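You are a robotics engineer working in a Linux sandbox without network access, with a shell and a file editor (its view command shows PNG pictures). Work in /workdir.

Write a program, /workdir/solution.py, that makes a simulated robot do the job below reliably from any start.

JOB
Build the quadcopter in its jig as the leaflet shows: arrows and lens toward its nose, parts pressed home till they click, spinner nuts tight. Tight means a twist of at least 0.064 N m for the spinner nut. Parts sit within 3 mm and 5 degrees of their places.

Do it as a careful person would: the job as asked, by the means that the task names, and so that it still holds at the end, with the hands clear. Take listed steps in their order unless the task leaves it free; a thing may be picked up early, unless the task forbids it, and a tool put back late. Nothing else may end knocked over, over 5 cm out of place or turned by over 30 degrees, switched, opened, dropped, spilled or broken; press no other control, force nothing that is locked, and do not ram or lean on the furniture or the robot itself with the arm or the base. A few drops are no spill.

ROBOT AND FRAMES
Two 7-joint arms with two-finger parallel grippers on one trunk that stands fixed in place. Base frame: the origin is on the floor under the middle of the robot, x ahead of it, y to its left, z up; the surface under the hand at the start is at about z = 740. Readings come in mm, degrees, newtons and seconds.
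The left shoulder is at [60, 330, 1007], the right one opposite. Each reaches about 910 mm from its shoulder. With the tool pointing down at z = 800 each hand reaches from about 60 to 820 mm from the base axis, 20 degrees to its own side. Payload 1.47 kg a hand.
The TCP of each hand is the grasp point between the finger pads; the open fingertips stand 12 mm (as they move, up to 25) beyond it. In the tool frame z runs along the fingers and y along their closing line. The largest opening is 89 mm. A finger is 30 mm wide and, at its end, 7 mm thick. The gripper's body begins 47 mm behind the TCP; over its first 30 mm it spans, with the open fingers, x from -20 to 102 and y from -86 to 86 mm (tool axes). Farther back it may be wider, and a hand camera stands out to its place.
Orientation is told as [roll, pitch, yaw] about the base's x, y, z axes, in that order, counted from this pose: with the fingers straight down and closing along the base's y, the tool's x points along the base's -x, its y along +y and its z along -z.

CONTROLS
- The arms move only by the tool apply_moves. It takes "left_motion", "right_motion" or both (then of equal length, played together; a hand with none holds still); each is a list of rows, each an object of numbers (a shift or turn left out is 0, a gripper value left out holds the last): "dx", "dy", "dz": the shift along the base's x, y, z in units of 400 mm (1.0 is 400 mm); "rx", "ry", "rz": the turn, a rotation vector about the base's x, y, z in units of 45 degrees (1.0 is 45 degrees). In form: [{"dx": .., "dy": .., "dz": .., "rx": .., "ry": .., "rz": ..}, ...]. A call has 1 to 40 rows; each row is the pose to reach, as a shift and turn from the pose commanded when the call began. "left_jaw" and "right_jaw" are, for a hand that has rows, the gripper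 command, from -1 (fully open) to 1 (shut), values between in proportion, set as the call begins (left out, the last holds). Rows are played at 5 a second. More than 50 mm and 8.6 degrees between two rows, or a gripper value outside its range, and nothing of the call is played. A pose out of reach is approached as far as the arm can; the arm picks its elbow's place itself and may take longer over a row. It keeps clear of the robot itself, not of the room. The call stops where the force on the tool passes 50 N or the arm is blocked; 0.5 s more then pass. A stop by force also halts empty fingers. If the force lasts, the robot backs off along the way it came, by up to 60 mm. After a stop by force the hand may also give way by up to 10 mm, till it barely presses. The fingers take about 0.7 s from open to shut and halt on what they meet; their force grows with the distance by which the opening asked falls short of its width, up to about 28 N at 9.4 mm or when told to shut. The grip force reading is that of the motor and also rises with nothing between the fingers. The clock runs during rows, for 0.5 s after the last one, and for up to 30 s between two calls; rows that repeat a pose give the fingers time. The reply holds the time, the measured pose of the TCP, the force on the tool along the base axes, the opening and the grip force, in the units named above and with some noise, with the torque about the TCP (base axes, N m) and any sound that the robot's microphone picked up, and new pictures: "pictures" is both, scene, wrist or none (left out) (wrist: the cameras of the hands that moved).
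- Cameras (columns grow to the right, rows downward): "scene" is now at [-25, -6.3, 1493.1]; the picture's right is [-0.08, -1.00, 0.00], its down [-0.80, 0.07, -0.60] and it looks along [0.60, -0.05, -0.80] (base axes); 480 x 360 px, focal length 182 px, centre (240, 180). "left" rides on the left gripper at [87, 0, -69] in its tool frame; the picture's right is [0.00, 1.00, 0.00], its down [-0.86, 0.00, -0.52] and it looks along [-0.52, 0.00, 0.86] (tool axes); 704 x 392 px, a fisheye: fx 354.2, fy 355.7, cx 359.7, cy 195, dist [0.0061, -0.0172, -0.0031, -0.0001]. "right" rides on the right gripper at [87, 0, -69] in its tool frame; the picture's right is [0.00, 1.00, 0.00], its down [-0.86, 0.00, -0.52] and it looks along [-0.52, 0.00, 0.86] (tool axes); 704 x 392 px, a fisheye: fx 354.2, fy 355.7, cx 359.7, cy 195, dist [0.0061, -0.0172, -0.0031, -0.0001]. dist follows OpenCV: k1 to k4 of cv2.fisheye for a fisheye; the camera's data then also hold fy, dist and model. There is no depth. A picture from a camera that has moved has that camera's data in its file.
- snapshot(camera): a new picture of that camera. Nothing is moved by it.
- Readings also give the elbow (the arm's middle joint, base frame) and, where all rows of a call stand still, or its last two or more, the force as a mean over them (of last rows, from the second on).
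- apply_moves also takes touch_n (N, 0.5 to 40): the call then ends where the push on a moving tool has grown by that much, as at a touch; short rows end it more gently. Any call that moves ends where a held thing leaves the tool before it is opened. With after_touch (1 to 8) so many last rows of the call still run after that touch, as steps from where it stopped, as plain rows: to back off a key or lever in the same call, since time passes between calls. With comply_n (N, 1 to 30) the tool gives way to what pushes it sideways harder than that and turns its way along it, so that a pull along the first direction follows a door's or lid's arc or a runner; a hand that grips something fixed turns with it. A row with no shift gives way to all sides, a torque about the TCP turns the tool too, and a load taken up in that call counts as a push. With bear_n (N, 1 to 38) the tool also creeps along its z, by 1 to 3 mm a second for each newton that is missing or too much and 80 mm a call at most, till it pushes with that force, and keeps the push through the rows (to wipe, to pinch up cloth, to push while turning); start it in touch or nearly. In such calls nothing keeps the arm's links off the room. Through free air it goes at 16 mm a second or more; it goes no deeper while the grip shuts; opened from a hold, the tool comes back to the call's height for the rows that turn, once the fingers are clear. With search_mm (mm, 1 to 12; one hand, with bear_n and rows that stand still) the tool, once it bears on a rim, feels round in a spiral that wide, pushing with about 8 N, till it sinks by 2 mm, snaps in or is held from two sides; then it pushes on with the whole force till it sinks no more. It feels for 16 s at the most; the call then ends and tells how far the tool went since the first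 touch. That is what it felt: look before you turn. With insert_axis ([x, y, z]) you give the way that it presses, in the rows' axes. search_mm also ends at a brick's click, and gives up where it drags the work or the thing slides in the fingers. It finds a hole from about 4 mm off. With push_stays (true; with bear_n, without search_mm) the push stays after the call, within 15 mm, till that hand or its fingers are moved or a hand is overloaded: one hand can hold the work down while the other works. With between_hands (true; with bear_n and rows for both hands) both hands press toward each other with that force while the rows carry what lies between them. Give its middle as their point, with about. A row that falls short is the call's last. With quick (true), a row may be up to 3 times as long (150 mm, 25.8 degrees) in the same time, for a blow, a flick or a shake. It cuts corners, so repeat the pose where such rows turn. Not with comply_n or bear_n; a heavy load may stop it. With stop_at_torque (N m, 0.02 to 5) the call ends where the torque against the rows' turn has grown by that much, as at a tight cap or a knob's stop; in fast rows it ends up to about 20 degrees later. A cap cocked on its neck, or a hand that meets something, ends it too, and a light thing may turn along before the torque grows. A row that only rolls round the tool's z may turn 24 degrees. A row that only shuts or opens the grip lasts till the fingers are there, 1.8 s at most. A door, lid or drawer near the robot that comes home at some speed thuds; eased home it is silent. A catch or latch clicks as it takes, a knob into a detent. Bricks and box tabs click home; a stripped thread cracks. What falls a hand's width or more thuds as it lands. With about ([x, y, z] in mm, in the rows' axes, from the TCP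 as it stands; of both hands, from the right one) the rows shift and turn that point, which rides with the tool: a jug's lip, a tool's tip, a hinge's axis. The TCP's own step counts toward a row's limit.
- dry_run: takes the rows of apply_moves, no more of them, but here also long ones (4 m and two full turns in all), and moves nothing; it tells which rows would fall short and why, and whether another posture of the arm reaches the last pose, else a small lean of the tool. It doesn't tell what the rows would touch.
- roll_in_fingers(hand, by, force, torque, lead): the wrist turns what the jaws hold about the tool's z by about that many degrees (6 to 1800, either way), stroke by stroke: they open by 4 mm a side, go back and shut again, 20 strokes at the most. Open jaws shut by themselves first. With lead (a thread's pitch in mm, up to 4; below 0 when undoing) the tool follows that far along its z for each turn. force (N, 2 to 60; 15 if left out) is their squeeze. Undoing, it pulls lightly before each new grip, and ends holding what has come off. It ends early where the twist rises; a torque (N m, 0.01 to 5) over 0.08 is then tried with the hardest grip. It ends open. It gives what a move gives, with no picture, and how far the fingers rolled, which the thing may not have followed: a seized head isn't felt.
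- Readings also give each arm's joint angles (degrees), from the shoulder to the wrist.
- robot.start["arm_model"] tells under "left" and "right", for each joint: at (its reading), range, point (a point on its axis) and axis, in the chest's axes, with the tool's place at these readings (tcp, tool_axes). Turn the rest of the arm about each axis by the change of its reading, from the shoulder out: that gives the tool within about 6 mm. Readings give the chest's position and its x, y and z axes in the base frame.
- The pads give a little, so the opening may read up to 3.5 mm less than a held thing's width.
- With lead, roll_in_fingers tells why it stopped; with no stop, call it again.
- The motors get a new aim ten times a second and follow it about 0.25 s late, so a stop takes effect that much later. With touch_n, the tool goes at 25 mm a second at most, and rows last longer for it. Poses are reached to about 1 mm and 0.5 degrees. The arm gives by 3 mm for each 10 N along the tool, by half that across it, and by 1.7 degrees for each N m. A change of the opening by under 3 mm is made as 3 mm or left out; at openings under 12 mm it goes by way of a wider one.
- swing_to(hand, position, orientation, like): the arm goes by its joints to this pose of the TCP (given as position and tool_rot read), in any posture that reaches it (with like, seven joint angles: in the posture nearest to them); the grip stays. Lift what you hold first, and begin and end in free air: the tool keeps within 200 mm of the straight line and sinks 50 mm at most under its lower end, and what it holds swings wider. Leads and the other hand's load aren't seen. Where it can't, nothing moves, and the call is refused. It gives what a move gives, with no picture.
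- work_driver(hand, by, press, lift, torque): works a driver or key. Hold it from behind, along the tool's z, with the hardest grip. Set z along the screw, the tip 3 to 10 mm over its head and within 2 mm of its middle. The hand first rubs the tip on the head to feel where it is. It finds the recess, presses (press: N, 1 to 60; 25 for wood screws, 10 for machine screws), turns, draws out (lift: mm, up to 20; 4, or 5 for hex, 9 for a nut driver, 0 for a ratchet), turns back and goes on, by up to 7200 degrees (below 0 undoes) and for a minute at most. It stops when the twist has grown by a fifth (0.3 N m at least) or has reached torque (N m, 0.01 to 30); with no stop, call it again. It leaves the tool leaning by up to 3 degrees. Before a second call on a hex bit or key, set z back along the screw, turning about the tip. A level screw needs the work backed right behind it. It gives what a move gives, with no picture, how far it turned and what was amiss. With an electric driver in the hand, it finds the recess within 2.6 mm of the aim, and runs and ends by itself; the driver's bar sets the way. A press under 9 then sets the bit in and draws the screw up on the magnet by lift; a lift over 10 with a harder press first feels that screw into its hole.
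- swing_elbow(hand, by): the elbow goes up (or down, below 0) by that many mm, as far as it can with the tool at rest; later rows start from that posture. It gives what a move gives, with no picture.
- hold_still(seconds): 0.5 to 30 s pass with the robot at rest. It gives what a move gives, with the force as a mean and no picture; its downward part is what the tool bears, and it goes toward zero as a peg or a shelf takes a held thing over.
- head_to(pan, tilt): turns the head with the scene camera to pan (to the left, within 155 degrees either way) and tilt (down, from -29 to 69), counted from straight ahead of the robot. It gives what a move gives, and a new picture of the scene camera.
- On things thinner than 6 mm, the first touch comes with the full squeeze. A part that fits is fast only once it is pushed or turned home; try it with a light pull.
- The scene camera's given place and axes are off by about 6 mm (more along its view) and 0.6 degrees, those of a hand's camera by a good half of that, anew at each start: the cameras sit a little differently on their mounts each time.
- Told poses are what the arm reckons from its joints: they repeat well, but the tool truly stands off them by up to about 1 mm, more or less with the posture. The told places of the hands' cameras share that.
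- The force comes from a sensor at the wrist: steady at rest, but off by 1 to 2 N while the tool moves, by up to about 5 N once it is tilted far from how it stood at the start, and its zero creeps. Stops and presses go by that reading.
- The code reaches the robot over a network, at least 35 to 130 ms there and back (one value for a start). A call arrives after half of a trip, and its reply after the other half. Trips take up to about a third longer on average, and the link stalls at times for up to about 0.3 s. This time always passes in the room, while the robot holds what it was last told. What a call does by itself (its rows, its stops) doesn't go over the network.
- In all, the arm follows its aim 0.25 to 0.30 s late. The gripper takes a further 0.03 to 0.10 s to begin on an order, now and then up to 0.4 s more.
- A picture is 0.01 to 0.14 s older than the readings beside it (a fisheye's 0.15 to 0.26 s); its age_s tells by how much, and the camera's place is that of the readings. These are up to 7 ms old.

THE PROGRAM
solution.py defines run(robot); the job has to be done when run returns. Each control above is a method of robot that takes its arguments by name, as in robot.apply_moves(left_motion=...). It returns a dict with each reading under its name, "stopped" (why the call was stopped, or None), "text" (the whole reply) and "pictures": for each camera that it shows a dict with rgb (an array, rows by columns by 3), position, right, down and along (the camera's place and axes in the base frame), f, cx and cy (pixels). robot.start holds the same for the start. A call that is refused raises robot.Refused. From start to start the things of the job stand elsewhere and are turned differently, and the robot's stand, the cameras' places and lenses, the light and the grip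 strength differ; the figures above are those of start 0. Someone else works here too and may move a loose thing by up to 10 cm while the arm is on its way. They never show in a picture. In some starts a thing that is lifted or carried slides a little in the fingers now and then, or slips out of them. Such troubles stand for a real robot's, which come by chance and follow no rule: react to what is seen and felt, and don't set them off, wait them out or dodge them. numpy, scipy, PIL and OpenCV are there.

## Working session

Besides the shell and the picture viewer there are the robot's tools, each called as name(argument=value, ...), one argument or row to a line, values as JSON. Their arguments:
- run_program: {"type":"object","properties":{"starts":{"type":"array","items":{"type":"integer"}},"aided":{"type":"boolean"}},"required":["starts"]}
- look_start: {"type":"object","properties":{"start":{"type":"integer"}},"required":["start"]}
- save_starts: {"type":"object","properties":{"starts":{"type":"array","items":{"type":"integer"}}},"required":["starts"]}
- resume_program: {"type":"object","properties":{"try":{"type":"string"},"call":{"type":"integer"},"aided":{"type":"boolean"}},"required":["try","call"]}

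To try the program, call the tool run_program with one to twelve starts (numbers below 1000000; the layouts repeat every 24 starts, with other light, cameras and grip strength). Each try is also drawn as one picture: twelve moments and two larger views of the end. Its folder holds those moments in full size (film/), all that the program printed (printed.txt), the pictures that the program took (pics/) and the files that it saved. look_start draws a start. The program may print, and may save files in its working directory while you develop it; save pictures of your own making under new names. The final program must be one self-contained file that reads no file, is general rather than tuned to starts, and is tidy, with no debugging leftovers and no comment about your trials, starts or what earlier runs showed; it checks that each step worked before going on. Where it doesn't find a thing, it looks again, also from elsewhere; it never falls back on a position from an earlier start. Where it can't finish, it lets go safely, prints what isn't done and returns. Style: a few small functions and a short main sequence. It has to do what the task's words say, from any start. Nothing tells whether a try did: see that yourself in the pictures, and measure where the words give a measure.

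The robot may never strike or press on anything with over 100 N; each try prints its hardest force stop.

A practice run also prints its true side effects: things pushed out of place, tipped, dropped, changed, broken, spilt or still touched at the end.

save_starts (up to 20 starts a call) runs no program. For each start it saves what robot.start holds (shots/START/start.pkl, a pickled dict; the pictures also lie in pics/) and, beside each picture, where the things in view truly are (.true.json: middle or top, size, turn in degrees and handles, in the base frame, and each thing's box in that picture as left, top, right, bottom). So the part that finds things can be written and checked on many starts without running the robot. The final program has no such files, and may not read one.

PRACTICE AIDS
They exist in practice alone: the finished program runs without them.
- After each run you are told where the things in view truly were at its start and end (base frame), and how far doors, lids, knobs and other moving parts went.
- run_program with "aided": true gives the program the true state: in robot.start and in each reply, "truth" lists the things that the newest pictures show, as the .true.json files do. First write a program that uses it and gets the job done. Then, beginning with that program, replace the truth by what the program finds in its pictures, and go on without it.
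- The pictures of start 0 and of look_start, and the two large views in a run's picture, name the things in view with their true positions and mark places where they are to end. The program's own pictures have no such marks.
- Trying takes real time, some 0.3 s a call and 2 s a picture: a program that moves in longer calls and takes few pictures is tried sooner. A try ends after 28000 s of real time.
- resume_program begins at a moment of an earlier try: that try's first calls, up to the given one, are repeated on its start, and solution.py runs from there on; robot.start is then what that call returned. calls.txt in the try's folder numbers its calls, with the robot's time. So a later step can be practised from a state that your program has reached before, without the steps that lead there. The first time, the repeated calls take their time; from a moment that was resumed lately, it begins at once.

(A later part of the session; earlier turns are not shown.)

```bash
cd /workdir; cat src/30_arm.py src/40_vision.py
```

```text
# ---------------------------------------------------------------- arms

SHOULDERS = {"left": np.array([60.0, 330.0, 1007.0]), "right": np.array([60.0, -330.0, 1007.0])}
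UPPER_ARM, FOREARM, WRIST = (52.5, 293.0), (77.5, 342.5), (76.0, 246.8)
FULL_OPENING, STANDOFF = 89.0, 50
OUTWARD = turn(z=180) @ DOWN


class Setback(Exception):
    """A step did not work; the message says how."""


def joint_angles(side, poses):
    """The joint angles for tool poses, with the elbow straight up, and how much reach is left over."""
    x, z, target = poses[..., :3, 0], poses[..., :3, 2], poses[..., :3, 3] - SHOULDERS[side]
    upper, lower = np.hypot(*UPPER_ARM), np.hypot(*FOREARM)
    forearm = unit(target)
    for _ in range(12):
        across = unit(forearm - dot(forearm, z) * z)
        wrist = target - WRIST[1] * z - WRIST[0] * across
        span = np.sqrt(dot(wrist, wrist))
        pan, slope = np.arctan2(wrist[..., 1:2], wrist[..., :1]), np.arccos(wrist[..., 2:] / span)
        bends = [np.arccos(np.clip((a * a + span * span - b * b) / (2 * a * span), -1, 1))
                 for a, b in ((upper, lower), (lower, upper))]
        first, second = slope - bends[0] - np.arctan2(*UPPER_ARM), slope + bends[1] + np.arctan2(*FOREARM)
        forearm = np.concatenate([np.sin(second) * np.cos(pan), np.sin(second) * np.sin(pan), np.cos(second)], -1)
    level = np.concatenate([-np.sin(pan), np.cos(pan), 0 * pan], -1)
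    hinge, hand = unit(np.cross(forearm, z)), -1 if side == "left" else 1
    swivel = np.arctan2(dot(np.cross(level, hinge), forearm), dot(level, hinge))
    roll = np.arctan2(dot(np.cross(across, x), z), dot(across, x))
    angles = [hand * pan, first, 0 * pan, second - first, hand * swivel, np.arccos(dot(forearm, z)), hand * roll]
    return np.degrees(np.concatenate(angles, -1)), upper + lower - span[..., 0]


def strain(side, poses):
    """How near tool poses take the arm to its limits: 0 at ease, and infinite where they are out of reach."""
    angles, spare = joint_angles(side, poses)
    wrist = abs(angles[..., 4::2]).max(-1)
    nearness = np.clip([(30 - spare) / 24, (spare - 340) / 60, (40 - angles[..., 5]) / 28, (wrist - 90) / 72], 0, None)
    return np.where(nearness.max(0) < 1, (nearness ** 2).sum(0), np.inf)


def tool_pose(side, angles):
    """The tool pose for joint angles with the elbow straight up."""
    pan, first, _, bend, swivel, wrist, roll = angles * (np.array([-1, 1, 1, 1, -1, 1, -1]) if side == "left" else 1)
    elbow = shift(*SHOULDERS[side]) @ turn(z=pan) @ turn(y=first) @ shift(UPPER_ARM[0], 0, UPPER_ARM[1])
    forearm = elbow @ turn(y=bend) @ shift(-FOREARM[0], 0, FOREARM[1]) @ turn(z=swivel)
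    return forearm @ turn(y=wrist) @ shift(-WRIST[0], 0, WRIST[1]) @ turn(z=roll + 180)


def facing(side, point, tilt, roll):
    """The tool pose at a point that leans this far away from the shoulder and is rolled this far."""
    return shift(*point) @ turn(z=heading(point - SHOULDERS[side])) @ turn(y=-tilt) @ turn(z=roll) @ OUTWARD


def steps(a, b, pace):
    """Poses on the straight way from a to b, a row apart."""
    way, spin = b[:3, 3] - a[:3, 3], turn_between(a, b)
    n = int(max(distance(a, b) / pace, twist(a, b) / 8)) + 1
    return [shift(*a[:3, 3] + way * k / n) @ turn(*spin * k / n) @ shift(*-a[:3, 3]) @ a for k in range(1, n + 1)]


def fingertips(opening):
    """How far the fingertips stand beyond the TCP at this opening."""
    return np.sqrt(55 ** 2 - ((opening - 18) / 2) ** 2) - 29.7


def camera_pose(picture):
    pose = shift(*picture["position"])
    pose[:3, :3] = Rotation.from_matrix(np.column_stack([picture[axis] for axis in ("right", "down", "along")])).as_matrix()
    return pose


def gripper_boxes(opening, shut=None):
    """Spans in tool axes of the boxes that hold the fingers, as they shut to a width, their links, body and camera."""
    shut = opening if shut is None else shut
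    tip, inner, pad = max(fingertips(opening), fingertips(shut)), shut / 2, opening / 2
    finger = [(15.3, inner, pad + 7, tip - 17, tip), (15.3, inner, pad + 12.5, tip - 62, tip - 17),
              (16, min(inner + 5, 15), pad + 31, -50, tip - 42), (8, 30, 0.73 * pad + 54, -68, -30)]
    pair = [((-x, x), sorted((side * y0, side * y1)), (z0, z1)) for x, y0, y1, z0, z1 in finger for side in (1, -1)]
    return pair + [((-30, 30), (-54, 54), (-80, -44)), ((-38, 38), (-54, 54), (-260, -80)),
                   ((-57, 0), (-25, 25), (-120, -80)), ((30, 109), (-18, 18), (-125, -60))]


class Hand:
    """One arm with its gripper and camera."""

    def __init__(self, robot, side):
        self.robot, self.side = robot, side
        self.aim, self.mount, self.cast, self.load, self.clicked = LEVEL, LEVEL, None, None, False
        self.note(robot.start)
        self.lens = inverse(self.pose) @ camera_pose(robot.start["pictures"][side])
        self.home = shift(*SHOULDERS[side]) @ shift(290) @ OUTWARD

    def note(self, reply):
        read = lambda name: np.array(reply[f"{self.side}_{name}"])
        self.pose = pose_of(read("position"), read("tool_rot"))
        self.opening, self.force = float(read("grip_width")), read("ft_force")
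        self.reply, self.stopped = reply, reply["stopped"]
        self.clicked |= any(sound in str(reply.get("heard")) for sound in ("snap", "click"))
        if self.stopped or distance(self.pose, self.aim) > 3 or twist(self.pose, self.aim) > 2:
            self.aim = self.pose

    @property
    def holding(self):
        return self.load is not None and self.opening > max(self.load - 3.5, 0.3)

    @property
    def dropped(self):
        return self.load is not None and not self.holding

    def insist(self):
        if self.dropped:
            raise Setback("it slipped out of the fingers")
        if self.stopped:
            raise Setback(f"the {self.side} arm was stopped: {self.stopped}")

    def play(self, poses, opening=None, **options):
        """One call of apply_moves through these poses."""
        rows = [np.r_[(pose[:3, 3] - self.aim[:3, 3]) / 400, turn_between(self.aim, pose) / 45] for pose in poses]
        options[self.side + "_motion"] = [dict(zip(("dx", "dy", "dz", "rx", "ry", "rz"), row.tolist())) for row in rows]
        if opening is not None:
            options[self.side + "_jaw"] = float(np.clip(1 - 2 * opening / FULL_OPENING, -1, 1))
        try:
            reply = self.robot.apply_moves(**options)
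        except self.robot.Refused as refusal:
            raise Setback(f"a move was refused: {refusal}") from refusal
        self.aim = poses[-1]
        self.note(reply)

    def move(self, *goals, pace=40, rest=0, **options):
        """Moves through free air, by straight ways between the goals."""
        poses = [pose for a, b in zip((self.aim, *goals), goals) for pose in steps(a, b, pace)] + [goals[-1]] * rest
        for first in range(0, len(poses), 40):
            self.play(poses[first:first + 40], **options)
            self.insist()

    def swing(self, goal, angles=None):
        """Goes to the goal by the joints, into the posture with the elbow straight up."""
        angles = joint_angles(self.side, goal)[0] if angles is None else angles
        try:
            reply = self.robot.swing_to(hand=self.side, position=goal[:3, 3].tolist(),
                                        orientation=orientation_of(goal).tolist(), like=angles.tolist())
        except self.robot.Refused:
            return self.move(goal)
        self.aim = goal
        self.note(reply)
        self.insist()

    def settle(self, goal):
        """Comes to rest at the goal, as exactly as the readings allow."""
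        self.move(goal, pace=15, rest=2)
        for _ in range(3):
            miss = goal[:3, 3] - self.pose[:3, 3]
            if np.linalg.norm(miss) < 0.3:
                return
            self.move(shift(*miss) @ self.aim, rest=1)
        if distance(goal, self.pose) > 1.5:
            raise Setback(f"the {self.side} arm falls short of its aim")

    def grip(self, opening):
        self.load = None
        self.play([self.aim] * 3, opening=opening)

    def close_on(self, least, most):
        """Shuts the fingers, and tells whether they hold something of about this width."""
        self.play([self.aim] * 5, opening=0)
        self.load = max(least, self.opening)
        return self.holding and self.opening < most + 2

    def withdraw(self, opening=None):
        """Opens the fingers this far, and draws them back along their length."""
        if opening:
            self.grip(opening)
        self.move(self.aim @ shift(z=-STANDOFF), pace=15)

    def feel(self, way, force=4):
        """Moves this way until the tool touches something, and tells whether it did."""
        self.play(steps(self.aim, shift(*way) @ self.aim, max(2, np.linalg.norm(way) / 39)), touch_n=force)
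        return bool(self.stopped)

    def press(self, forces, zero, **options):
        """Bears straight down, harder and harder until something clicks, then eases off. Zero is the idle reading."""
        bear = lambda force, **how: self.play([self.aim] * 8, insert_axis=[0, 0, -1], bear_n=max(1, force + zero), **how)
        for force in forces:
            if not self.clicked:
                bear(force, **options or dict(comply_n=2))
        bear(1, comply_n=1)
        self.aim = self.pose

    def screw(self, torque, lead):
        """Turns what lies between the fingers clockwise, and tells whether the twist rose to the torque."""
        for _ in range(5):
            self.note(self.robot.roll_in_fingers(hand=self.side, by=720, force=15, torque=torque, lead=lead))
            self.aim = self.pose
            if self.stopped:
                return "torque asked" in self.stopped
        return False

    def picture(self):
        self.play([self.aim] * 2, pictures="wrist")
        return self.reply["pictures"][self.side]

    def look(self):
        return View(self, self.picture(), self.opening)


# ---------------------------------------------------------------- pictures

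EDGE_MAPS = len(COLOURS)
BEARINGS = 12
CHROMA = np.float32([[1, 0], [-0.5, 0.866], [-0.5, -0.866]])
WARM = np.float32([0.8, 0.6])


def ramp(value, low, high):
    return np.clip((value - low) / (high - low), 0, 1)


def blur(image, sigma):
    return cv2.GaussianBlur(image, (0, 0), sigma)


def disc(size):
    return cv2.getStructuringElement(cv2.MORPH_ELLIPSE, (size, size))


def tint_of(rgb):
    """Colour without brightness, as two values whose angle is the hue."""
    return rgb @ CHROMA / (rgb.sum(-1, keepdims=True) + 6)


def slopes(image):
    return [cv2.Sobel(image, cv2.CV_32F, *order, scale=1 / 8) for order in ((1, 0), (0, 1))]


def table_colour(rgb, cast):
    """For each pixel, the colour that the bare table has around it."""
    small = cv2.resize(rgb, None, fx=0.25, fy=0.25, interpolation=cv2.INTER_AREA)
    tint, steep = tint_of(small / cast), np.hypot(*slopes(np.log(small.sum(2) + 20)))
    plain = np.exp(-dot(tint, tint) / 0.05 ** 2 - (steep[..., None] / 0.06) ** 2) * (small.sum(2, keepdims=True) > 120)
    layers = np.dstack([small * plain, plain]).astype(np.float32)
    layers = blur(layers, 4) + 0.1 * blur(layers, 14) + 1e-3 * np.float32([*cast * np.median(small), 1])
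    return cv2.resize(layers[..., :3] / layers[..., 3:], rgb.shape[1::-1])


def colour_maps(rgb):
    """How well each pixel matches each of the colours; the picture is given as a multiple of the table's."""
    tint, level = tint_of(blur(rgb, 0.7) * 120), rgb.mean(2)
    saturation, hue = cv2.cartToPolar(tint[..., 0], tint[..., 1], angleInDegrees=True)
    for middle, tolerance, least in HUES.values():
        match = ramp(abs((hue - middle + 180) % 360 - 180), 1.6 * tolerance, 0.6 * tolerance)
        yield match * ramp(saturation, 0.5 * least, 1.2 * least) * ramp(level, 0.08, 0.2)
    cool = -tint @ WARM
    neutral = ramp(saturation, 0.24, 0.16) * ramp(abs(tint @ (WARM[::-1] * (1, -1))), 0.07, 0.035)
    yield ramp(level, 0.55, 0.35) * ramp(saturation * level, 0.11, 0.06)
    yield neutral * ramp(cool, 0.01, 0.06)
    yield neutral * ramp(cool + 0.12 * np.maximum(level - 1, 0), 0, 0.05) * ramp(level, 0.4, 0.55)
    yield neutral * ramp(cool + 0.08 * abs(level - 0.9), 0, 0.04) * ramp(level, 0.3, 0.5)
    yield from [neutral * ramp(cool + 0.1 * np.maximum(level - 1, 0), 0.003, 0.035) * ramp(level, 0.3, 0.5)] * 2
    yield np.maximum(ramp(saturation, 0.14, 0.24), ramp(level, 0.35, 0.2))
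    yield blur(cv2.dilate(ramp(level - blur(level, 3), 0.12, 0.25) * ramp(level, 1.05, 1.25), disc(11)), 1.5)


def edge_maps(rgb):
    """How strong an edge each pixel has, for each bearing of its normal."""
    gx, gy = slopes(np.dstack([np.log(rgb.mean(2) + 15), 2.5 * tint_of(blur(rgb, 0.7) + 8)]))
    xx, xy, yy = (blur(dot(a, b)[..., 0], 0.8) for a, b in ((gx, gx), (gx, gy), (gy, gy)))
    for a in np.arange(BEARINGS) * 2 * np.pi / BEARINGS:
        energy = np.maximum((xx - yy) * float(np.cos(a)) + 2 * xy * float(np.sin(a)) - 0.5 * (xx + yy), 0) * 2
        yield np.sqrt(energy) / (np.sqrt(xx + yy) + 0.035)


class View:
    """A picture of a hand camera, with the means to compare it with shapes."""

    def __init__(self, hand, picture, opening):
        self.hand, self.picture, self.opening = hand, picture, opening
        self.told = camera_pose(picture)
        self.size = np.array(picture["rgb"].shape[1::-1])
        self.rgb = blur(picture["rgb"].astype(np.float32), 0.65)
        self.clear = np.zeros(self.size[::-1], np.uint8)
        cv2.circle(self.clear, (int(picture["cx"]), int(picture["cy"])), 345, 1, -1)
        self.clear[[0, -1]] = 0
        fingers = [box(*spans) for spans in gripper_boxes(opening)[:8]]
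        self.clear = self.masked([(self.told @ inverse(hand.lens), corners) for corners in fingers])

    @property
    def camera(self):
        return self.told @ self.hand.mount

    @cached_property
    def maps(self):
        layers = chain(colour_maps(self.rgb / table_colour(self.rgb, self.hand.cast)), edge_maps(self.rgb))
        return np.array([(255 * layer).astype(np.uint8) for layer in layers]) * self.clear

    @cached_property
    def plain(self):
        """The pixels that are smooth and of the table's colour."""
        tint = tint_of(blur(self.rgb, 1.2) / self.hand.cast)
        return (dot(tint, tint)[..., 0] < 0.09 ** 2) & (tint @ WARM > -0.035) & (self.maps[EDGE_MAPS:].max(0) < 110)

    def masked(self, bodies):
        """The mask of usable pixels, less those that show these bodies, each given as a pose and its corners."""
        mask = self.clear.copy()
        for pose, corners in bodies:
            cv2.fillConvexPoly(mask, cv2.convexHull(self.pixels(pose, corners).round().astype(np.int32)), 0)
        return np.minimum(self.clear, cv2.erode(mask | (1 - self.clear), np.ones((5, 5), np.uint8)))

    def without(self, things):
        """This view, blind where it shows one of the things."""
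        view = copy(self)
        view.clear = self.masked([(thing.pose, solid.corners) for thing in things for solid in thing.shape.solids])
        view.maps, view.plain = self.maps * view.clear, self.plain
        return view

    def bare(self):
        """The pixels that belong to a wide stretch of bare table."""
        stretches = ndimage.label(cv2.erode(self.plain * self.clear, disc(9)))[0]
        wide = (np.bincount(stretches.ravel())[stretches] > 6000) & (stretches > 0)
        return cv2.dilate(wide.astype(np.uint8), disc(11)) * self.clear

    def pixels(self, pose, points):
        """Where the points of a thing at this pose lie in the picture."""
        lens = self.picture
        x, y, z = np.moveaxis(carry(inverse(self.camera) @ pose, points), -1, 0)
        off = np.hypot(x, y) + 1e-9
        a = np.minimum(np.arctan2(off, z), 1.4)
        scale = a * np.polyval([*lens["dist"][::-1], 1], a * a) / off
        return np.stack([lens["cx"] + lens["f"] * scale * x, lens["cy"] + lens["fy"] * scale * y], -1)

    def eye(self, pose):
        return (inverse(pose) @ self.camera)[:3, 3]

    def range_to(self, points):
        return np.linalg.norm(points - self.camera[:3, 3], axis=-1)

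    def sample(self, layers, pixels, index=()):
        u, v = np.moveaxis(np.clip(pixels + 0.5, 0, self.size - 1).astype(int), -1, 0)
        return layers[(*index, v, u)]

    def shows(self, pose, points):
        return self.sample(self.clear, self.pixels(pose, points)) > 0

    def outline(self, shape, pose):
        """The edges to expect: points, pixels, outward normals, colours, and whether the colour ends there."""
        rows = shape.outline(self.eye(pose))
        shown = self.shows(pose, rows[0])
        points, tangents, inward, colours, ends = (column[shown] for column in rows)
        pixels = self.pixels(pose, points)
        normals = unit(self.pixels(pose, points + 0.1 * tangents) - pixels)[:, ::-1] * (1, -1)
        normals *= np.where(dot(normals, self.pixels(pose, points + 0.1 * inward) - pixels) > 0, -1, 1)
        return points, pixels, normals, colours, ends

    def template(self, shape, pose):
        """What to expect of a shape here: pixels, the map to read at each and its weight; and the share that shows."""
        _, pixels, normals, colours, ends = self.outline(shape, pose)
        faces = shape.faces(self.eye(pose))
        shown = self.shows(pose, faces[0])
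        if shown.sum() < 5 or ends.sum() < 5:
            return np.zeros((0, 2)), np.zeros(0, int), np.zeros(0), 0
        skin = self.mirror_terms if shape is NUT else self.paint_terms
        terms = [(pixels, edge_map(normals), 1 + ends, 0.5), (pixels + 3.5 * normals, colours, ends, -0.3),
                 *skin(shape, pose, *(column[shown] for column in faces))]
        rows = [(at[share > 0], np.broadcast_to(maps, len(at))[share > 0], weight * share[share > 0] / max(share.sum(), 2))
                for at, maps, share, weight in terms]
        return *(np.concatenate(column) for column in zip(*rows)), shown.mean()

    def paint_terms(self, shape, pose, points, _, paint, marks):
        """What speaks for a painted skin: each of its colours, and marks that stand out from the ground colour."""
        pixels, ground = self.pixels(pose, points), COLOURS.index(shape.solids[0].colour)
        yield pixels, paint, np.bincount(paint)[paint] ** -0.5, 0.5
        for colour in set(paint[marks]) if ground in paint else []:
            yield pixels, ground, paint == ground, 0.2
            yield pixels, ground, marks & (paint == colour), -0.2

    def mirror_terms(self, _, pose, points, normals, paint, marks):
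        """What speaks for a ribbed, polished skin: it is cool where it mirrors the ceiling, and nowhere bold."""
        pixels, sight = self.pixels(pose, points), unit(self.eye(pose) - points)
        rise, ribbed = (2 * dot(sight, normals) * normals - sight) @ pose[2, :3], paint == COLOURS.index("ribbed")
        axis = np.diff(self.pixels(pose, [(0, 0, 0), (0, 0, 1)]), axis=0)
        ceiling, table = ramp(rise, 0.1, 0.8) * ~marks, ramp(rise, 0, -0.4)
        yield pixels, COLOURS.index("chrome"), ceiling, 0.68 - 0.26 * np.average(ribbed, weights=ceiling + 1e-6)
        yield pixels, COLOURS.index("chrome"), table, -0.3 * table.mean() ** 0.5
        yield pixels, COLOURS.index("bold"), ~marks, -0.6
        yield pixels, COLOURS.index("glint"), ramp(rise, 0.8, 1) * ~marks * ~ribbed, 0.15
        for across, weight in ((axis[:, ::-1] * (1, -1), 0.6), (axis, -0.6)):
            yield pixels, edge_map(across), ribbed, weight * ribbed.mean()

    def edges(self, shape, pose, reach):
        """For points of the outline, the likeliest edge within reach: points, pixels found, normals and weights."""
        points, pixels, normals, colours, ends = self.outline(shape, pose)
        if len(points) < 8:
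            return points, pixels, normals, np.zeros(len(points))
        offsets = np.arange(-2 * reach - 2, 2 * reach + 2.1, 0.5)
        line = pixels[:, None] + normals[:, None] * offsets[:, None]
        strip = sum(cv2.remap(self.rgb, np.float32(line + normals[:, None, ::-1] * (side, -side)), None,
                              cv2.INTER_CUBIC, borderMode=cv2.BORDER_REPLICATE) for side in (-1.3, 0, 1.3)) / 3
        step = np.linalg.norm((strip[:, 2:] - strip[:, :-2]) @ np.c_[np.full(3, 0.33), 0.8 * CHROMA], axis=2)
        step /= strip.mean((1, 2))[:, None] + 15
        before, here, after, line, offsets = step[:, :-2], step[:, 1:-1], step[:, 2:], line[:, 2:-2], offsets[2:-2]
        inner, outer = (self.sample(self.maps, line + side * normals[:, None], [colours[:, None]]) / 255 for side in (-2.2, 2.2))
        merit = (here >= before) * (here > after) * here / (here + 0.05) * (0.25 + 0.75 * inner)
        merit *= np.where(ends[:, None], 1 - 0.6 * outer, 0.2 + 0.5 * outer) * self.sample(self.clear, line)
        best = np.arange(len(points)), (merit * np.exp(-(offsets / reach) ** 2 / 2)).argmax(1)
        finer = 0.25 * np.clip((before - after) / (before - 2 * here + after - 1e-6), -1, 1)[best]
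        spacing = min(1, 150 / self.range_to(carry(pose, shape.middle)))
        return points, line[best] + normals * finer[:, None], normals, merit[best] * spacing


def edge_map(normals):
    return EDGE_MAPS + np.round(np.arctan2(normals[:, 1], normals[:, 0]) * BEARINGS / np.pi).astype(int) % BEARINGS


def nearest(views, point, count=3):
    """The views that show this point best."""
    merit = lambda view: view.shows(LEVEL, point + box(20, 20, 10)).mean() / view.range_to(point)
    return [view for view in sorted(views, key=merit, reverse=True)[:count] if merit(view)]


# ---------------------------------------------------------------- fitting shapes to pictures

ON_TABLE = (6, 6, 1e-3, 1e-3, 1e-3, 12)
ANYHOW = (6, 6, 3, 6, 6, 12)


def likeness(views, shape, pose, offsets=np.zeros((1, 3))):
    """How well the views agree with the shape at this pose, for each offset of it: about 0 to 1."""
    middle = carry(pose, shape.middle)
    total, weight, closest = np.zeros(len(offsets)), 0, min([view.range_to(middle) for view in views], default=1)
    for view in views:
        pixels, layers, weights, share = view.template(shape, pose)
        share *= (closest / view.range_to(middle)) ** 2
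        moved = view.pixels(LEVEL, middle + offsets) - view.pixels(LEVEL, middle)
        total += share * (view.sample(view.maps, pixels + moved[:, None], [layers]) @ weights) / 255
        weight += share
    return total / max(weight, 0.3)


def scan(views, shape, poses, reach, axes=np.eye(3)[:2]):
    """For each pose, the best place for the shape within reach along two axes: (likeness, pose), best first."""
    line = np.linspace(-reach, reach, 2 * int(min(8, np.ceil(reach / 1.2))) + 1)
    offsets = np.array(list(product(line, line))) @ axes
    scores = [likeness(views, shape, pose, offsets) for pose in poses]
    return ranked((score.max(), shift(*offsets[score.argmax()]) @ pose) for score, pose in zip(scores, poses))


def ranked(fits):
    return sorted(fits, key=lambda fit: -fit[0])


def adjust(views, shape, place, spread, reaches=(4, 2.5, 1.5, 1, 1), starts=None):
    """The values for which place(values) best lays the shape's outline on edges; each stays within about its spread."""
    spread = np.array(spread, float)
    values = np.zeros(len(spread))
    for reach in reaches:
        found = [view.edges(shape, pose, reach) for view, pose in zip(views, starts or [place(values)] * len(views))]
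        starts, weights = None, np.concatenate([rows[3] for rows in found])

        def misses(trial):
            pose = place(trial)
            return np.concatenate([dot(view.pixels(pose, points) - pixels, normals)[:, 0]
                                   for view, (points, pixels, normals, _) in zip(views, found)])

        miss = misses(values)
        slope = np.column_stack([(misses(values + 1e-3 * step) - miss) / 1e-3 for step in np.diag(spread)])
        change = np.zeros(len(spread))
        for width in (4 * reach, reach, 0.6 * reach, 0.6 * reach):
            trust = weights / (1 + ((miss + slope @ change) / width) ** 2) / max(1, reach) ** 2
            change = -np.linalg.solve(slope.T * trust @ slope + np.eye(len(spread)), slope.T * trust @ miss + values / spread)
        values = values + change * spread
    return values


def nudge(pose, pivot, values, axes=LEVEL):
    """The pose shifted by the first three values and turned about a point of its own by the last three, in these axes."""
    about, basis = carry(pose, pivot), axes[:3, :3]
    return shift(*about + basis @ values[:3]) @ turn(*basis @ values[3:6]) @ shift(*-about) @ pose


def refine(views, shape, pose, spread=ON_TABLE, axes=LEVEL):
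    place = lambda values: nudge(pose, shape.middle, values, axes)
    return place(adjust(views, shape, place, spread))


def climb(views, shape, pose):
    """The pose after tilting and lifting it, by ever smaller steps, wherever that makes it agree better."""
    ways = np.diag([0, 0, 0.3, 1, 1, 1])[1:]
    for size in (24, 16, 12, 8, 5):
        pose = scan(views, shape, [nudge(pose, shape.middle, size * way) for way in (*ways, *-ways[1:])], size / 3)[0][1]
    return pose


def best_fit(views, shape, poses, reach, spread=ON_TABLE, leaning=False):
    """The pose near one of these that agrees best with the views, as (likeness, pose). It may lean if need be."""
    fits = []
    for _, rough in scan(views, shape, poses, reach)[:3] if views else []:
        near = scan(views, shape, [nudge(rough, shape.middle, (0, 0, 0, 0, 0, a)) for a in (-4, 0, 4)], 2.4)[0][1]
        fits.append((0, refine(views, shape, near, spread)))
        if leaning:
            fits.append((0.04, refine(views, shape, climb(views, shape, rough), ANYHOW)))
    return ranked([(likeness(views, shape, pose)[0] - doubt, pose) for doubt, pose in fits] + [(0, poses[0])])[0]
```

```bash
cd /workdir; cat src/50_bench.py src/60_plan.py
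```

```text
# ---------------------------------------------------------------- finding things on the table

PITCH = 3.0
GROUND = np.dstack(np.meshgrid(np.arange(270, 1000, PITCH), np.arange(-660, 600, PITCH), [TABLE], indexing="ij"))


class Thing:
    """Something whose shape and pose are known."""

    def __init__(self, shape, pose, kind=None):
        self.shape, self.pose, self.kind = shape, pose, kind
        self.views, self.attempts, self.seat, self.tumbled, self.lost = [], [], None, False, False

    @property
    def middle(self):
        return carry(self.pose, self.shape.middle)

    @property
    def core(self):
        return carry(self.pose, self.shape.solids[0].middle)

    @property
    def points(self):
        return carry(self.pose, self.shape.surface)

    def rests(self, heights):
        """The ways in which a part may lie: as it was supplied, or anyhow at these heights once it has been moved."""
        kind = self.kind
        return list(product([kind.supplied[0][0], *kind.tumbled], heights)) if self.tumbled else kind.supplied


def patches(views, colour, height, size):
    """The points at this height where the views show a patch of this colour and size, the clearest first."""
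    points = GROUND + height * UP
    total, weight = np.zeros(points.shape[:2]), 1e-3
    for view in views:
        pixels = view.pixels(LEVEL, points)
        trust = view.sample(view.clear, pixels) * (300 / view.range_to(points)) ** 4
        total, weight = total + trust * view.sample(view.maps[COLOURS.index(colour)], pixels) / 255, weight + trust
    contrast = blur(total / weight, size / PITCH) - blur(total / weight, 2.2 * size / PITCH)
    peaks = (contrast == ndimage.maximum_filter(contrast, int(2 * size / PITCH) + 5)) & (contrast > 0.2 * contrast.max())
    return points[peaks][np.argsort(-contrast[peaks])]


def lying_about(shape, point, rests, twins=ONE_WAY):
    """Poses in which a shape may rest with its first body at this point, at all headings."""
    poses = []
    for tilt, height in rests:
        x, y, _ = point - carry(tilt, shape.solids[0].middle)
        pose = shift(x, y, TABLE + height - carry(tilt, shape.corners)[:, 2].min()) @ tilt
        circle = 360 / len(twins) if abs(tilt[2, 2]) > 0.9 else 360
        poses += [nudge(pose, shape.solids[0].middle, (0, 0, 0, 0, 0, a))
                  for a in np.arange(0, circle, np.clip(500 / shape.radius, 6, 15))]
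    return poses


def find_frame(views):
    """The likeliest place of the frame, as (likeness, pose)."""
    return ranked([best_fit(nearest(views, point, 2), FRAME, lying_about(FRAME, point, [(UPRIGHT, 23)]), 24)
                   for point in patches(views, "grey", 28, 28)[:3]] + [(0, None)])[0]


def find_rack(views, frame):
    """The likeliest place of the propellers' rack, which lies along the frame, as (likeness, pose)."""
    about = [shift(*point - frame[:3, 3]) @ frame for point in patches(views, "wood", 0, 35)[:2]]
    trials = [shift(x) @ turn(z=a) for x in range(-120, 121, 30) for a in (-5, 0, 5)]
    return ranked([best_fit(nearest(views, pose[:3, 3], 4), RACK, [pose @ trial for trial in trials], 16)
                   for pose in about] + [(0, None)])[0]


def calibrate(views, frames):
    """Corrects how each camera sits on its hand, so that all views agree on the frame; returns the frame's pose."""
    hands = list(frames)
    views = [view for view in views if view.shows(frames[view.hand], FRAME.corners).mean() > 0.5]
    starts = [best_fit([view], FRAME, [frames[view.hand]], 12, ANYHOW)[1] for view in views]

    def place(values):
        for hand, mount in zip(hands, values[6:].reshape(-1, 6)):
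            hand.mount = shift(*mount[:3]) @ turn(*mount[3:])
        return nudge(frames[hands[0]], FRAME.middle, values)

    spread = [10, 10, 0.3, 0.05, 0.05, 3] + [5, 5, 5, 0.5, 0.5, 0.5] * len(hands)
    return place(adjust(views, FRAME, place, spread, (3, 2, 1.5, 1, 1, 1), starts))


def skyline(views):
    """The top of whatever stands on each spot of the table: the height from which bare table shows past it."""
    tops, bare = GROUND[::2, ::2].reshape(-1, 3).copy(), [view.bare() for view in views]
    rising = np.sum([view.shows(LEVEL, tops) for view in views], 0) > 0
    for _ in range(28):
        above = tops[rising] + 5 * UP
        rising[rising] = ~np.any([view.sample(mask, view.pixels(LEVEL, above)) for view, mask in zip(views, bare)], 0)
        tops[rising] += 10 * UP
    return tops[tops[:, 2] > TABLE]


def gap(points, others):
    """For each point, how far it is from the nearest of the others, seen from above."""
    return cKDTree(others[:, :2]).query(points[..., :2])[0] if len(others) else np.full(points.shape[:-1], 1e3)


def resting_fit(views, kind, point, rests, reach, leaning=False):
    """The pose of a part that lies about this point in one of these ways, as (likeness, pose)."""
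    return best_fit(nearest(views, point), kind.shape, lying_about(kind.shape, point, rests, kind.twins), reach, leaning=leaning)


def openness(views, point, radius):
    """The share of bare table round about this point."""
    ring = point + rod(radius, -12, -12)
    seen = [view.sample(view.plain, view.pixels(LEVEL, ring))[view.shows(LEVEL, ring)] for view in nearest(views, point)]
    return np.concatenate(seen + [[0]]).mean()


def candidates(views, kind, rests, near=None):
    """The places where a part of this kind may lie, as (likeness, pose), the likeliest first."""
    body = kind.shape.solids[0]
    spots = patches(views, body.colour, 12, np.clip(0.55 * body.radius, 6, 20))[:120]
    if body.colour in HUES:
        chosen = list(spots[:6])
    else:
        chosen = [spot for spot in spots if openness(views, spot, kind.shape.radius + 14) > 0.62][:12]
    if near is not None:
        chosen += sorted(spots, key=lambda spot: np.linalg.norm(spot - near))[:6]
    reach = np.clip(kind.shape.radius / 2, 7, 20)
    return ranked(resting_fit(views, kind, np.array(spot), rests, reach) for spot in set(map(tuple, chosen)))


# ---------------------------------------------------------------- planning

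CORNER = np.array([-100, -800])
LEAST_PLAY, USUAL_PLAY = 5, 10
SWING = np.array([50, 35, 35, 45, 60, 45, 150])
# Ways to bend a route, as changes of the joint angles: inward, upward, and by folding the arm. The smallest come first.
ARCHES = sorted((np.array([inward, -rise - 0.6 * fold, 0, fold, 0, 0, 0]) for inward, rise, fold
                 in product((0, 12, 25, -12), (0, 2, 4, 7, 10, 14, 19, 25, 32), (0, 12, 25, 45))), key=np.linalg.norm)


def lattice(spans, pitch):
    """Points all over the surface of a box."""
    points = np.array(list(product(*[np.linspace(a, b, int((b - a) / pitch) + 2) for a, b in spans])))
    return points[(np.isclose(points, points.min(0)) | np.isclose(points, points.max(0))).any(1)]


@cache
def gripper_points(opening, shut):
    """Points on the fingers, and points on the rest of the gripper."""
    boxes = gripper_boxes(opening, shut)
    return np.vstack([lattice(spans, 6.5) for spans in boxes[:4]]), np.vstack([lattice(spans, 18) for spans in boxes[4:]])


class Terrain:
    """How high things stand over each spot of the table, taken with a narrow and with a wide margin round them."""

    def __init__(self, bodies, tops):
        heights = np.full((1300, 1600), TABLE, np.float32)
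        heights[self.cells(tops)] = tops[:, 2]
        heights = cv2.dilate(heights, np.ones((7, 7), np.uint8))
        drawn = np.zeros_like(heights)
        for corners in sorted(bodies, key=lambda corners: corners[:, 2].max()):
            cv2.fillConvexPoly(drawn, cv2.convexHull(np.column_stack(self.cells(corners)[::-1])), corners[:, 2].max())
        heights = np.maximum(heights, drawn)
        self.narrow, self.wide = cv2.dilate(heights, disc(5)), cv2.dilate(heights, np.ones((19, 19), np.uint8))

    @staticmethod
    def cells(points):
        return tuple(np.clip(points[..., k] - CORNER[k] + 0.5, 0, end).astype(np.int32) for k, end in enumerate((1299, 1599)))

    def headroom(self, heights, poses, points):
        """For each pose, how far the points that ride with it stay above everything."""
        placed = points @ poses[:, :3, :3].transpose(0, 2, 1) + poses[:, None, :3, 3]
        return (placed[..., 2] - heights[self.cells(placed)]).min(1, initial=np.inf)

    def cost(self, side, poses, width):
        """How awkward it is to grip or let go something this wide at each tool pose; infinite where it can't be done."""
        costs = strain(side, poses) + 0.3 * strain(side, poses @ shift(z=-STANDOFF))
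        (tight, body), (fingers, _) = (gripper_points(width + play, width + 3) for play in (LEAST_PLAY, USUAL_PLAY))
        for heights, points, least, price in ((self.wide, body, 6, np.inf), (self.narrow, tight, 0.45, np.inf),
                                              (self.narrow, fingers, 0.45, 0.5), (self.wide, fingers, 0.45, 0.4)):
            open_still = np.flatnonzero(np.isfinite(costs))
            costs[open_still[self.headroom(heights, poses[open_still], points) < least]] += price
        return costs

    def opening(self, pose, width):
        """How wide to open the fingers at this pose, round something this wide."""
        fingers = gripper_points(width + USUAL_PLAY, width + 3)[0]
        return width + (USUAL_PLAY if self.headroom(self.narrow, pose[None], fingers)[0] > 0 else LEAST_PLAY)


Grips = namedtuple("Grips", "tools widths tips costs central")


@cache
def grips(name):
    """The ways to hold a kind of part: tool poses in its axes, the corners of the fingertips, and how poor each is."""
    kind, rows = KINDS[name], []
    tilts = sorted({*range(-180, 180, 10), *range(-25, 26, 10)})
    for rank, (axis, corners) in enumerate(kind.pinches):
        width, middle = np.ptp(corners[:, "xyz".index(axis)]), corners.mean(0)
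        face = lattice(zip(corners.min(0), corners.max(0)), 4)
        closing = {"y": LEVEL, "x": turn(z=90), "z": turn(x=90)}[axis]
        for tilt, side in product(tilts, ONE_WAY if kind.twins is ROUND else TWO_WAYS):
            toward = shift(*middle) @ closing @ side @ turn(y=tilt) @ DOWN
            x, _, z = carry(inverse(toward), face).T
            for across, depth in product((0, -5, 5, -8, 8, -11, 11), (-3, -2, 0, 1, 2, 3, 4, 5, 7, 9)):
                within = np.clip(np.minimum(15 - abs(x - across), depth - z), 0, 4) / 4
                if within.max() > 0.7 and within.mean() > 0.15:
                    tips = toward @ shift(across, 0, depth)
                    rows.append((tips @ shift(z=-fingertips(width)), width, carry(tips, box(30.6, width + LEAST_PLAY + 14, 0)),
                                 0.3 * rank + 2 * (1 - within.mean()) ** 2 + (across / 14) ** 2, abs(middle[0]) < 10))
    return Grips(*map(np.array, zip(*rows)))


def leaning_costs(pose, choice, most):
    """For each of the grips on a part at this pose, the cost of its lean; infinite if too steep or too low."""
    leans = lean(pose @ choice.tools)
    return np.where((carry(pose, choice.tips)[..., 2].min(1) > TABLE + 0.45) & (leans < most + 1), (leans / most) ** 2, np.inf)


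Move = namedtuple("Move", "cost hand start grip width end")


def plan_move(hand, terrain, part, ends, most_leans, extra=0.0, central=False):
    """The best way for a hand to take a part to one of these poses, which all have the same tilt; or None."""
    tools, widths, _, costs, _ = choice = grips(part.kind.name)
    starts = np.array([part.pose @ twin for twin in part.kind.twins])
    costs = costs + np.where(choice.central >= central, leaning_costs(ends[0], choice, most_leans[1]), np.inf)
    costs = costs + [leaning_costs(start, choice, most_leans[0]) for start in starts]
    which, grip = np.nonzero(np.isfinite(costs))
    costs = costs[which, grip] + strain(hand.side, starts[which] @ tools[grip])
    for failed in [move for move in part.attempts if move.hand is hand]:
        costs += 0.4 * alike(starts[which] @ tools[grip], failed.start @ failed.grip)
    order = np.argsort(costs)[:np.isfinite(costs).sum()]
    tried, moves = set(), []
    for batch in np.array_split(order, len(order) // 250 + 1):
        for width in set(widths[grip[batch]]):
            some = batch[widths[grip[batch]] == width]
            costs[some] += terrain.cost(hand.side, starts[which[some]] @ tools[grip[some]], width)
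        for k in batch[np.argsort(costs[batch])]:
            if np.isfinite(costs[k]) and grip[k] not in tried and len(moves) < 12:
                tried.add(grip[k])
                there = terrain.cost(hand.side, ends @ tools[grip[k]], widths[grip[k]]) + extra
                if np.isfinite(there.min()):
                    moves.append(Move(costs[k] + there.min(), hand, starts[which[k]], tools[grip[k]], widths[grip[k]],
                                      ends[there.argmin()]))
        if moves or len(tried) > 400:
            break
    return cheapest(moves)


def cheapest(moves):
    return min(filter(None, moves), key=lambda move: move.cost, default=None)


def backed_off(side, terrain, pose, points):
    """The nearest pose above or behind this one where the arm is at ease and well clear of everything."""
    poses = np.array([shift(*far * unit(UP - back * pose[:3, 2])) @ pose for far in range(0, 220, 12) for back in (0, 1, 9)])
    room = terrain.headroom(terrain.wide, poses, points)
    return poses[np.argmax(np.minimum(room, 24) - 100 * np.isinf(strain(side, poses)))]


def plan_route(hand, terrain, goal, load):
    """A way to the goal that is clear of everything: where to back off to, and the joint angles to pass from there."""
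    side, points = hand.side, np.vstack([*gripper_points(10 * np.ceil(hand.opening / 10), 0), load])
    ends = np.array([backed_off(side, terrain, pose, points) for pose in (hand.aim, goal)])
    (a, b), enough = joint_angles(side, ends)[0], min(16, terrain.headroom(terrain.wide, ends, points).min() - 3)
    routes = []
    for arch in ARCHES:
        corners = [a, *[a + (b - a) * share + arch for share in (0.1, 0.9) if arch.any()], b]
        stops = np.vstack([a, *[np.linspace(p, q, int(abs((q - p) / SWING).max()) + 2)[1:] for p, q in pairwise(corners)]])
        poses = np.array([tool_pose(side, angles) for p, q in pairwise(stops) for angles in np.linspace(p, q, 12)])
        routes.append((terrain.headroom(terrain.wide, poses, points).min(), stops[1:]))
        if routes[-1][0] > enough:
            break
    room, stops = ranked(routes)[0]
    if room < min(5, enough) or np.isinf(strain(side, ends[1])):
        raise Setback(f"no clear way was found for the {side} hand")
    return ends[0], stops


def follow(hand, goal, start, stops):
    """Takes a route. Its long run goes by the joints, which keeps the elbow up."""
    if distance(hand.aim, start) > 1:
        hand.move(start)
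    for angles in stops:
        hand.swing(tool_pose(hand.side, angles), angles)
    if distance(hand.aim, goal) > 0.3 or twist(hand.aim, goal) > 0.2:
        hand.move(goal)


def viewpoints(hand, point, ranges=(215, 250), rolls=(0, 35, -35, 70, -70, 110, -110)):
    """Tool poses from which the hand's camera looks straight at a point, the better ones first."""
    poses = [(facing(hand.side, point, tilt, roll), span) for span, roll, tilt in product(ranges, rolls, (20, 31, 10, 42, 55, -5, 66))]
    return np.array([shift(*point - carry(pose @ hand.lens, span * UP)) @ pose for pose, span in poses])


def stances(hand, point, depth):
    """Nearly upright tool poses whose axis runs through a point this far beyond the TCP."""
    return np.array([facing(hand.side, point, tilt, roll) @ shift(z=-depth)
                     for tilt, roll in product((0, 2, 4, 6, 9, 12), range(-150, 151, 15))])
```

```bash
cd /workdir; cat src/70_work.py
```

```text
# ---------------------------------------------------------------- the bench

SURE, CLOSE = 0.4, 255
PERCHES = (0, 6, 10, 20, 28, 40, 58)
SURVEYS = [((480, 330), (770, 330), (770, 70), (480, 70)), ((400, 200), (620, 300), (700, 180), (620, 20))]


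class Bench:
    """The two hands, and what is known of the table."""

    def __init__(self, robot):
        self.hands = [Hand(robot, side) for side in SHOULDERS]
        self.frame, self.fixtures = None, []
        self.parts, self.views, self.clutter = [], [], np.zeros((0, 3))
        self.bounds = box((0, 1000), 900, 0)

    def others(self, part):
        return [other for other in self.parts if other is not part and not other.lost]

    def terrain(self, hand, but=None, more=()):
        """What is in a hand's way: the things on the table, the other hand at home, and all beyond the kit's area."""
        bodies = [carry(thing.pose, solid.corners) for thing in (*self.fixtures, *self.others(but), *more)
                  for solid in thing.shape.solids]
        (_, right, _), (back, left, _) = self.bounds.min(0), self.bounds.max(0)
        idle = next(other.home for other in self.hands if other is not hand)
        bodies += [box((back, 2000), 2000, 4000), box(4000, (left, 1000), 4000), box(4000, (-1000, right), 4000),
                   box((-400, 110), 190, 2000) + idle[:3, 3]]
        return Terrain(bodies, self.clutter)

    def travel(self, hand, goal, part=None, hold=None):
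        """Takes a hand to the goal, with the part that it holds, once the other hand is out of the way."""
        for other in self.hands:
            if other is not hand and distance(other.pose, other.home) > 30:
                follow(other, other.home, *plan_route(other, self.terrain(other), other.home, np.zeros((0, 3))))
        load = carry(hold, part.shape.surface[::4]) if part else np.zeros((0, 3))
        follow(hand, goal, *plan_route(hand, self.terrain(hand, part), goal, load))

    def nearest_first(self, point):
        return sorted(self.hands, key=lambda hand: np.linalg.norm(point - SHOULDERS[hand.side]))

    def gaze(self, point, hands=None, besides=None, **choices):
        """A close view of a point, as a list that is empty if there is none. Besides other views, it is a slanting one."""
        avoided = [] if besides is None else [-UP, *[point - view.camera[:3, 3] for view in besides]]
        for hand in hands or self.nearest_first(point):
            poses, terrain = viewpoints(hand, point, **choices), self.terrain(hand)
            room = terrain.headroom(terrain.wide, poses, np.vstack(gripper_points(FULL_OPENING, 0)))
            for pose in poses[(strain(hand.side, poses) < 0.7) & (room > 25)]:
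                if all(angle((pose @ hand.lens)[:3, 2], sight) > 30 for sight in avoided):
                    self.travel(hand, pose)
                    if hand.opening < 60:
                        hand.grip(FULL_OPENING)
                    return [hand.look()]
        return []

    def survey(self, spots):
        """Views of the whole table from high above. Each hand starts and ends at home."""
        views = []
        for hand in self.hands:
            hand.grip(FULL_OPENING)
            pictures = []
            for x, y in spots:
                hand.swing(viewpoints(hand, np.array([x, y * np.sign(hand.home[1, 3]), TABLE]), [380], [0])[1])
                pictures.append(hand.picture())
            hand.swing(hand.home)
            colours = np.vstack([picture["rgb"][20:240:4, 100:600:4] for picture in pictures]) + 1.0
            hand.cast = np.median(colours / colours.mean(2, keepdims=True), (0, 1)).astype(np.float32)
            views += [View(hand, picture, hand.opening) for picture in pictures]
        return views

    def go_home(self):
        for hand in self.hands:
            if distance(hand.pose, hand.home) > 30:
                self.travel(hand, hand.home)

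    def map_table(self, frames):
        """Sets the cameras right on the frame, and maps the rack and whatever else stands about."""
        self.frame = Thing(FRAME, calibrate(self.views, frames))
        self.fixtures = [self.frame, Thing(JIG, self.frame.pose)]
        self.views = [View(view.hand, view.picture, view.opening) for view in self.views]
        score, pose = find_rack([view.without(self.fixtures) for view in self.views], self.frame.pose)
        if score < SURE:
            raise Setback("the propellers' rack was not found")
        self.fixtures.append(Thing(RACK, pose))
        self.clutter = skyline(self.views)
        self.claim(*self.fixtures)

    def claim(self, *things):
        """Takes known things off the map of unknown ones."""
        self.clutter = self.clutter[gap(self.clutter, np.vstack([thing.points for thing in things])) > 13]

    def get_bearings(self):
        for hand in self.hands:
            hand.swing(raised(hand.home, 50))
        for spots in SURVEYS:
            self.views += self.survey(spots)
            fits = {hand: find_frame([view for view in self.views if view.hand is hand]) for hand in self.hands}
            if all(score > 0.3 for score, _ in fits.values()):
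                break
        else:
            raise Setback("the frame was not found")
        self.map_table({hand: pose for hand, (_, pose) in fits.items()})
        for hand, rolls in product(self.hands, ((-85, -60, -30), (85, 60, 30))):
            self.views += self.gaze(self.frame.middle, [hand], rolls=rolls)
        self.map_table(dict.fromkeys(self.hands, self.frame.pose))

    def seen_apart(self, views, part):
        """The views, blind to the things that might be taken for a part, but not to those that it may lie on."""
        if part.tumbled:
            apart = [other for other in self.others(part) if other.seat is None or other.kind is part.kind]
            return [view.without(apart) for view in views]
        return [view.without(self.fixtures[:2 if part.kind.supplied is ON_RACK else 3] + self.others(part)) for view in views]

    def examine(self, part, point, reach):
        """Looks from close by whether a part lies about this point. If it does, notes its pose and tells so."""
        kind = part.kind
        for count in range(1 + part.tumbled):
            close = [view for view in nearest(self.views, point) if view.range_to(point) < CLOSE]
            self.views += self.gaze(point, besides=close if part.tumbled else None) if len(close) <= count else []
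        around = np.vstack([thing.points for thing in self.fixtures + self.others(part)])
        rests = part.rests(PERCHES if gap(point, around) < kind.shape.radius else [0])
        views = nearest(self.views, point)
        score, pose = resting_fit(self.seen_apart(views, part), kind, point, rests, reach, len({z for _, z in rests}) > 1)
        if score > SURE:
            part.pose, part.views, part.lost = pose, views[:2], False
            self.claim(part)
        return score > SURE

    def search(self, part):
        """Looks for a part in the views at hand and checks the likeliest places; tells whether it is found."""
        shape, near = part.shape, part.middle if part.tumbled else None
        fits = candidates(self.seen_apart(self.views, part), part.kind, part.rests([0]), near)
        points = [carry(pose, shape.solids[0].middle) for score, pose in fits if score > 0.7 * SURE]
        if part.tumbled:
            points = [point for point in points if (np.clip(point, self.bounds.min(0), self.bounds.max(0)) == point)[:2].all()]
        return any(self.examine(part, point, max(6, shape.radius / 4)) for point in points[:3])

    def find(self, part):
        """Finds a part, looking again and from elsewhere if need be."""
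        for spots in (None, *SURVEYS):
            if spots:
                self.go_home()
                self.views = self.survey(spots)
            if self.search(part):
                return
        raise Setback(f"the {part.kind.name} was not found")

    def take_stock(self):
        """Finds every part of the kit, those with a colour of their own first."""
        for name, _ in sorted(SEATS, key=lambda seat: KINDS[seat[0]].shape.solids[0].colour not in HUES):
            part = Thing(KINDS[name].shape, None, KINDS[name])
            self.find(part)
            self.parts.append(part)
        area = [thing.middle + box(200, 200, 0) for thing in self.parts]
        self.bounds, self.views = np.vstack([*area, self.frame.middle + box(500, 1140, 0)]), []

    def sight(self, part, view):
        """Corrects the pose of a part by a new view of it."""
        views, expected = self.seen_apart([view, *part.views], part), part.pose
        quarters = range(0, 360 // len(part.kind.twins), 90)
        score, pose = best_fit(views[:1], part.shape, [expected @ turn(z=a) for a in quarters], 6)
        part.lost = score < SURE
        if part.lost:
            raise Setback("it does not lie where it was expected")
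        unmoved = distance(pose, expected) < 2 and twist(pose, expected) < 6
        part.pose, part.views = refine(views, part.shape, pose) if unmoved else pose, [view]

    def recover(self, part):
        """Finds a part that is not where it was."""
        self.views = self.gaze(part.middle * (1, 1, 0) + TABLE * UP, ranges=(300, 250))
        self.find(part)

    def free_spots(self, part, hand, seat):
        """Bare spots of the table in front of the robot, handy for this hand and for the one nearest the seat."""
        spots = np.array(list(product(range(350, 560, 20), range(-340, 341, 20), [TABLE])))
        taken = np.vstack([self.clutter, *[thing.points for thing in self.fixtures + self.others(part)]])
        room = gap(spots, taken) - part.shape.radius
        reach = [np.linalg.norm(spots - SHOULDERS[one.side], axis=1) for one in (hand, self.nearest_first(seat[:3, 3])[0])]
        costs = sum(((span - 500) / 130) ** 2 for span in reach) + (np.clip(70 - room, 0, None) / 35) ** 2
        costs += np.linalg.norm(spots - part.middle, axis=1) / 500 + (np.clip(430 - spots[:, 0], 0, None) / 90) ** 2
        chosen = []
        for k in np.argsort(costs):
            if room[k] > 25 and len(chosen) < 5 and all(np.linalg.norm(spots[k] - spots[j]) > 70 for j in chosen):
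                chosen.append(k)
        return spots[chosen], costs[chosen]

    def plan_fitting(self, part, seat):
        """The best move that takes a part straight to its seat, or None."""
        ends = np.array([self.frame.pose @ seat @ twin for twin in part.kind.twins])
        leans = 50, 65 if part.shape is ANTENNA else 20
        return cheapest(plan_move(hand, self.terrain(hand, part), part, ends, leans, central=True) for hand in self.hands)

    def plan_staging(self, part, seat, more=()):
        """The best move that sets a part down at a free spot, as nearly upright as it can be got; or None."""
        kind, seat = part.kind, self.frame.pose @ seat
        rests = sorted(product([kind.supplied[0][0], *kind.tumbled], [0]), key=lambda rest: -rest[0][2, 2])
        choices = [(hand, self.terrain(hand, part, more), *self.free_spots(part, hand, seat)) for hand in self.hands]
        for way in (rests[0], *kind.rocking, *rests[1:]):
            rest, moves = lying_about(kind.shape, np.zeros(3), [way])[0], []
            for hand, terrain, spots, costs in choices:
                ends = np.array([shift(x, y) @ turn(z=a) @ rest for x, y, _ in spots for a in range(0, 360, 20)])
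                askew = [min(twist(end @ twin, seat) for twin in kind.twins[::len(kind.twins) // 4 or 1]) for end in ends]
                moves.append(plan_move(hand, terrain, part, ends, (65, 70), 0.5 * costs.repeat(18) + np.array(askew) / 180 + 0.5 * ends[:, 0, 2]))
            if any(moves):
                return cheapest(moves)
        return None
```

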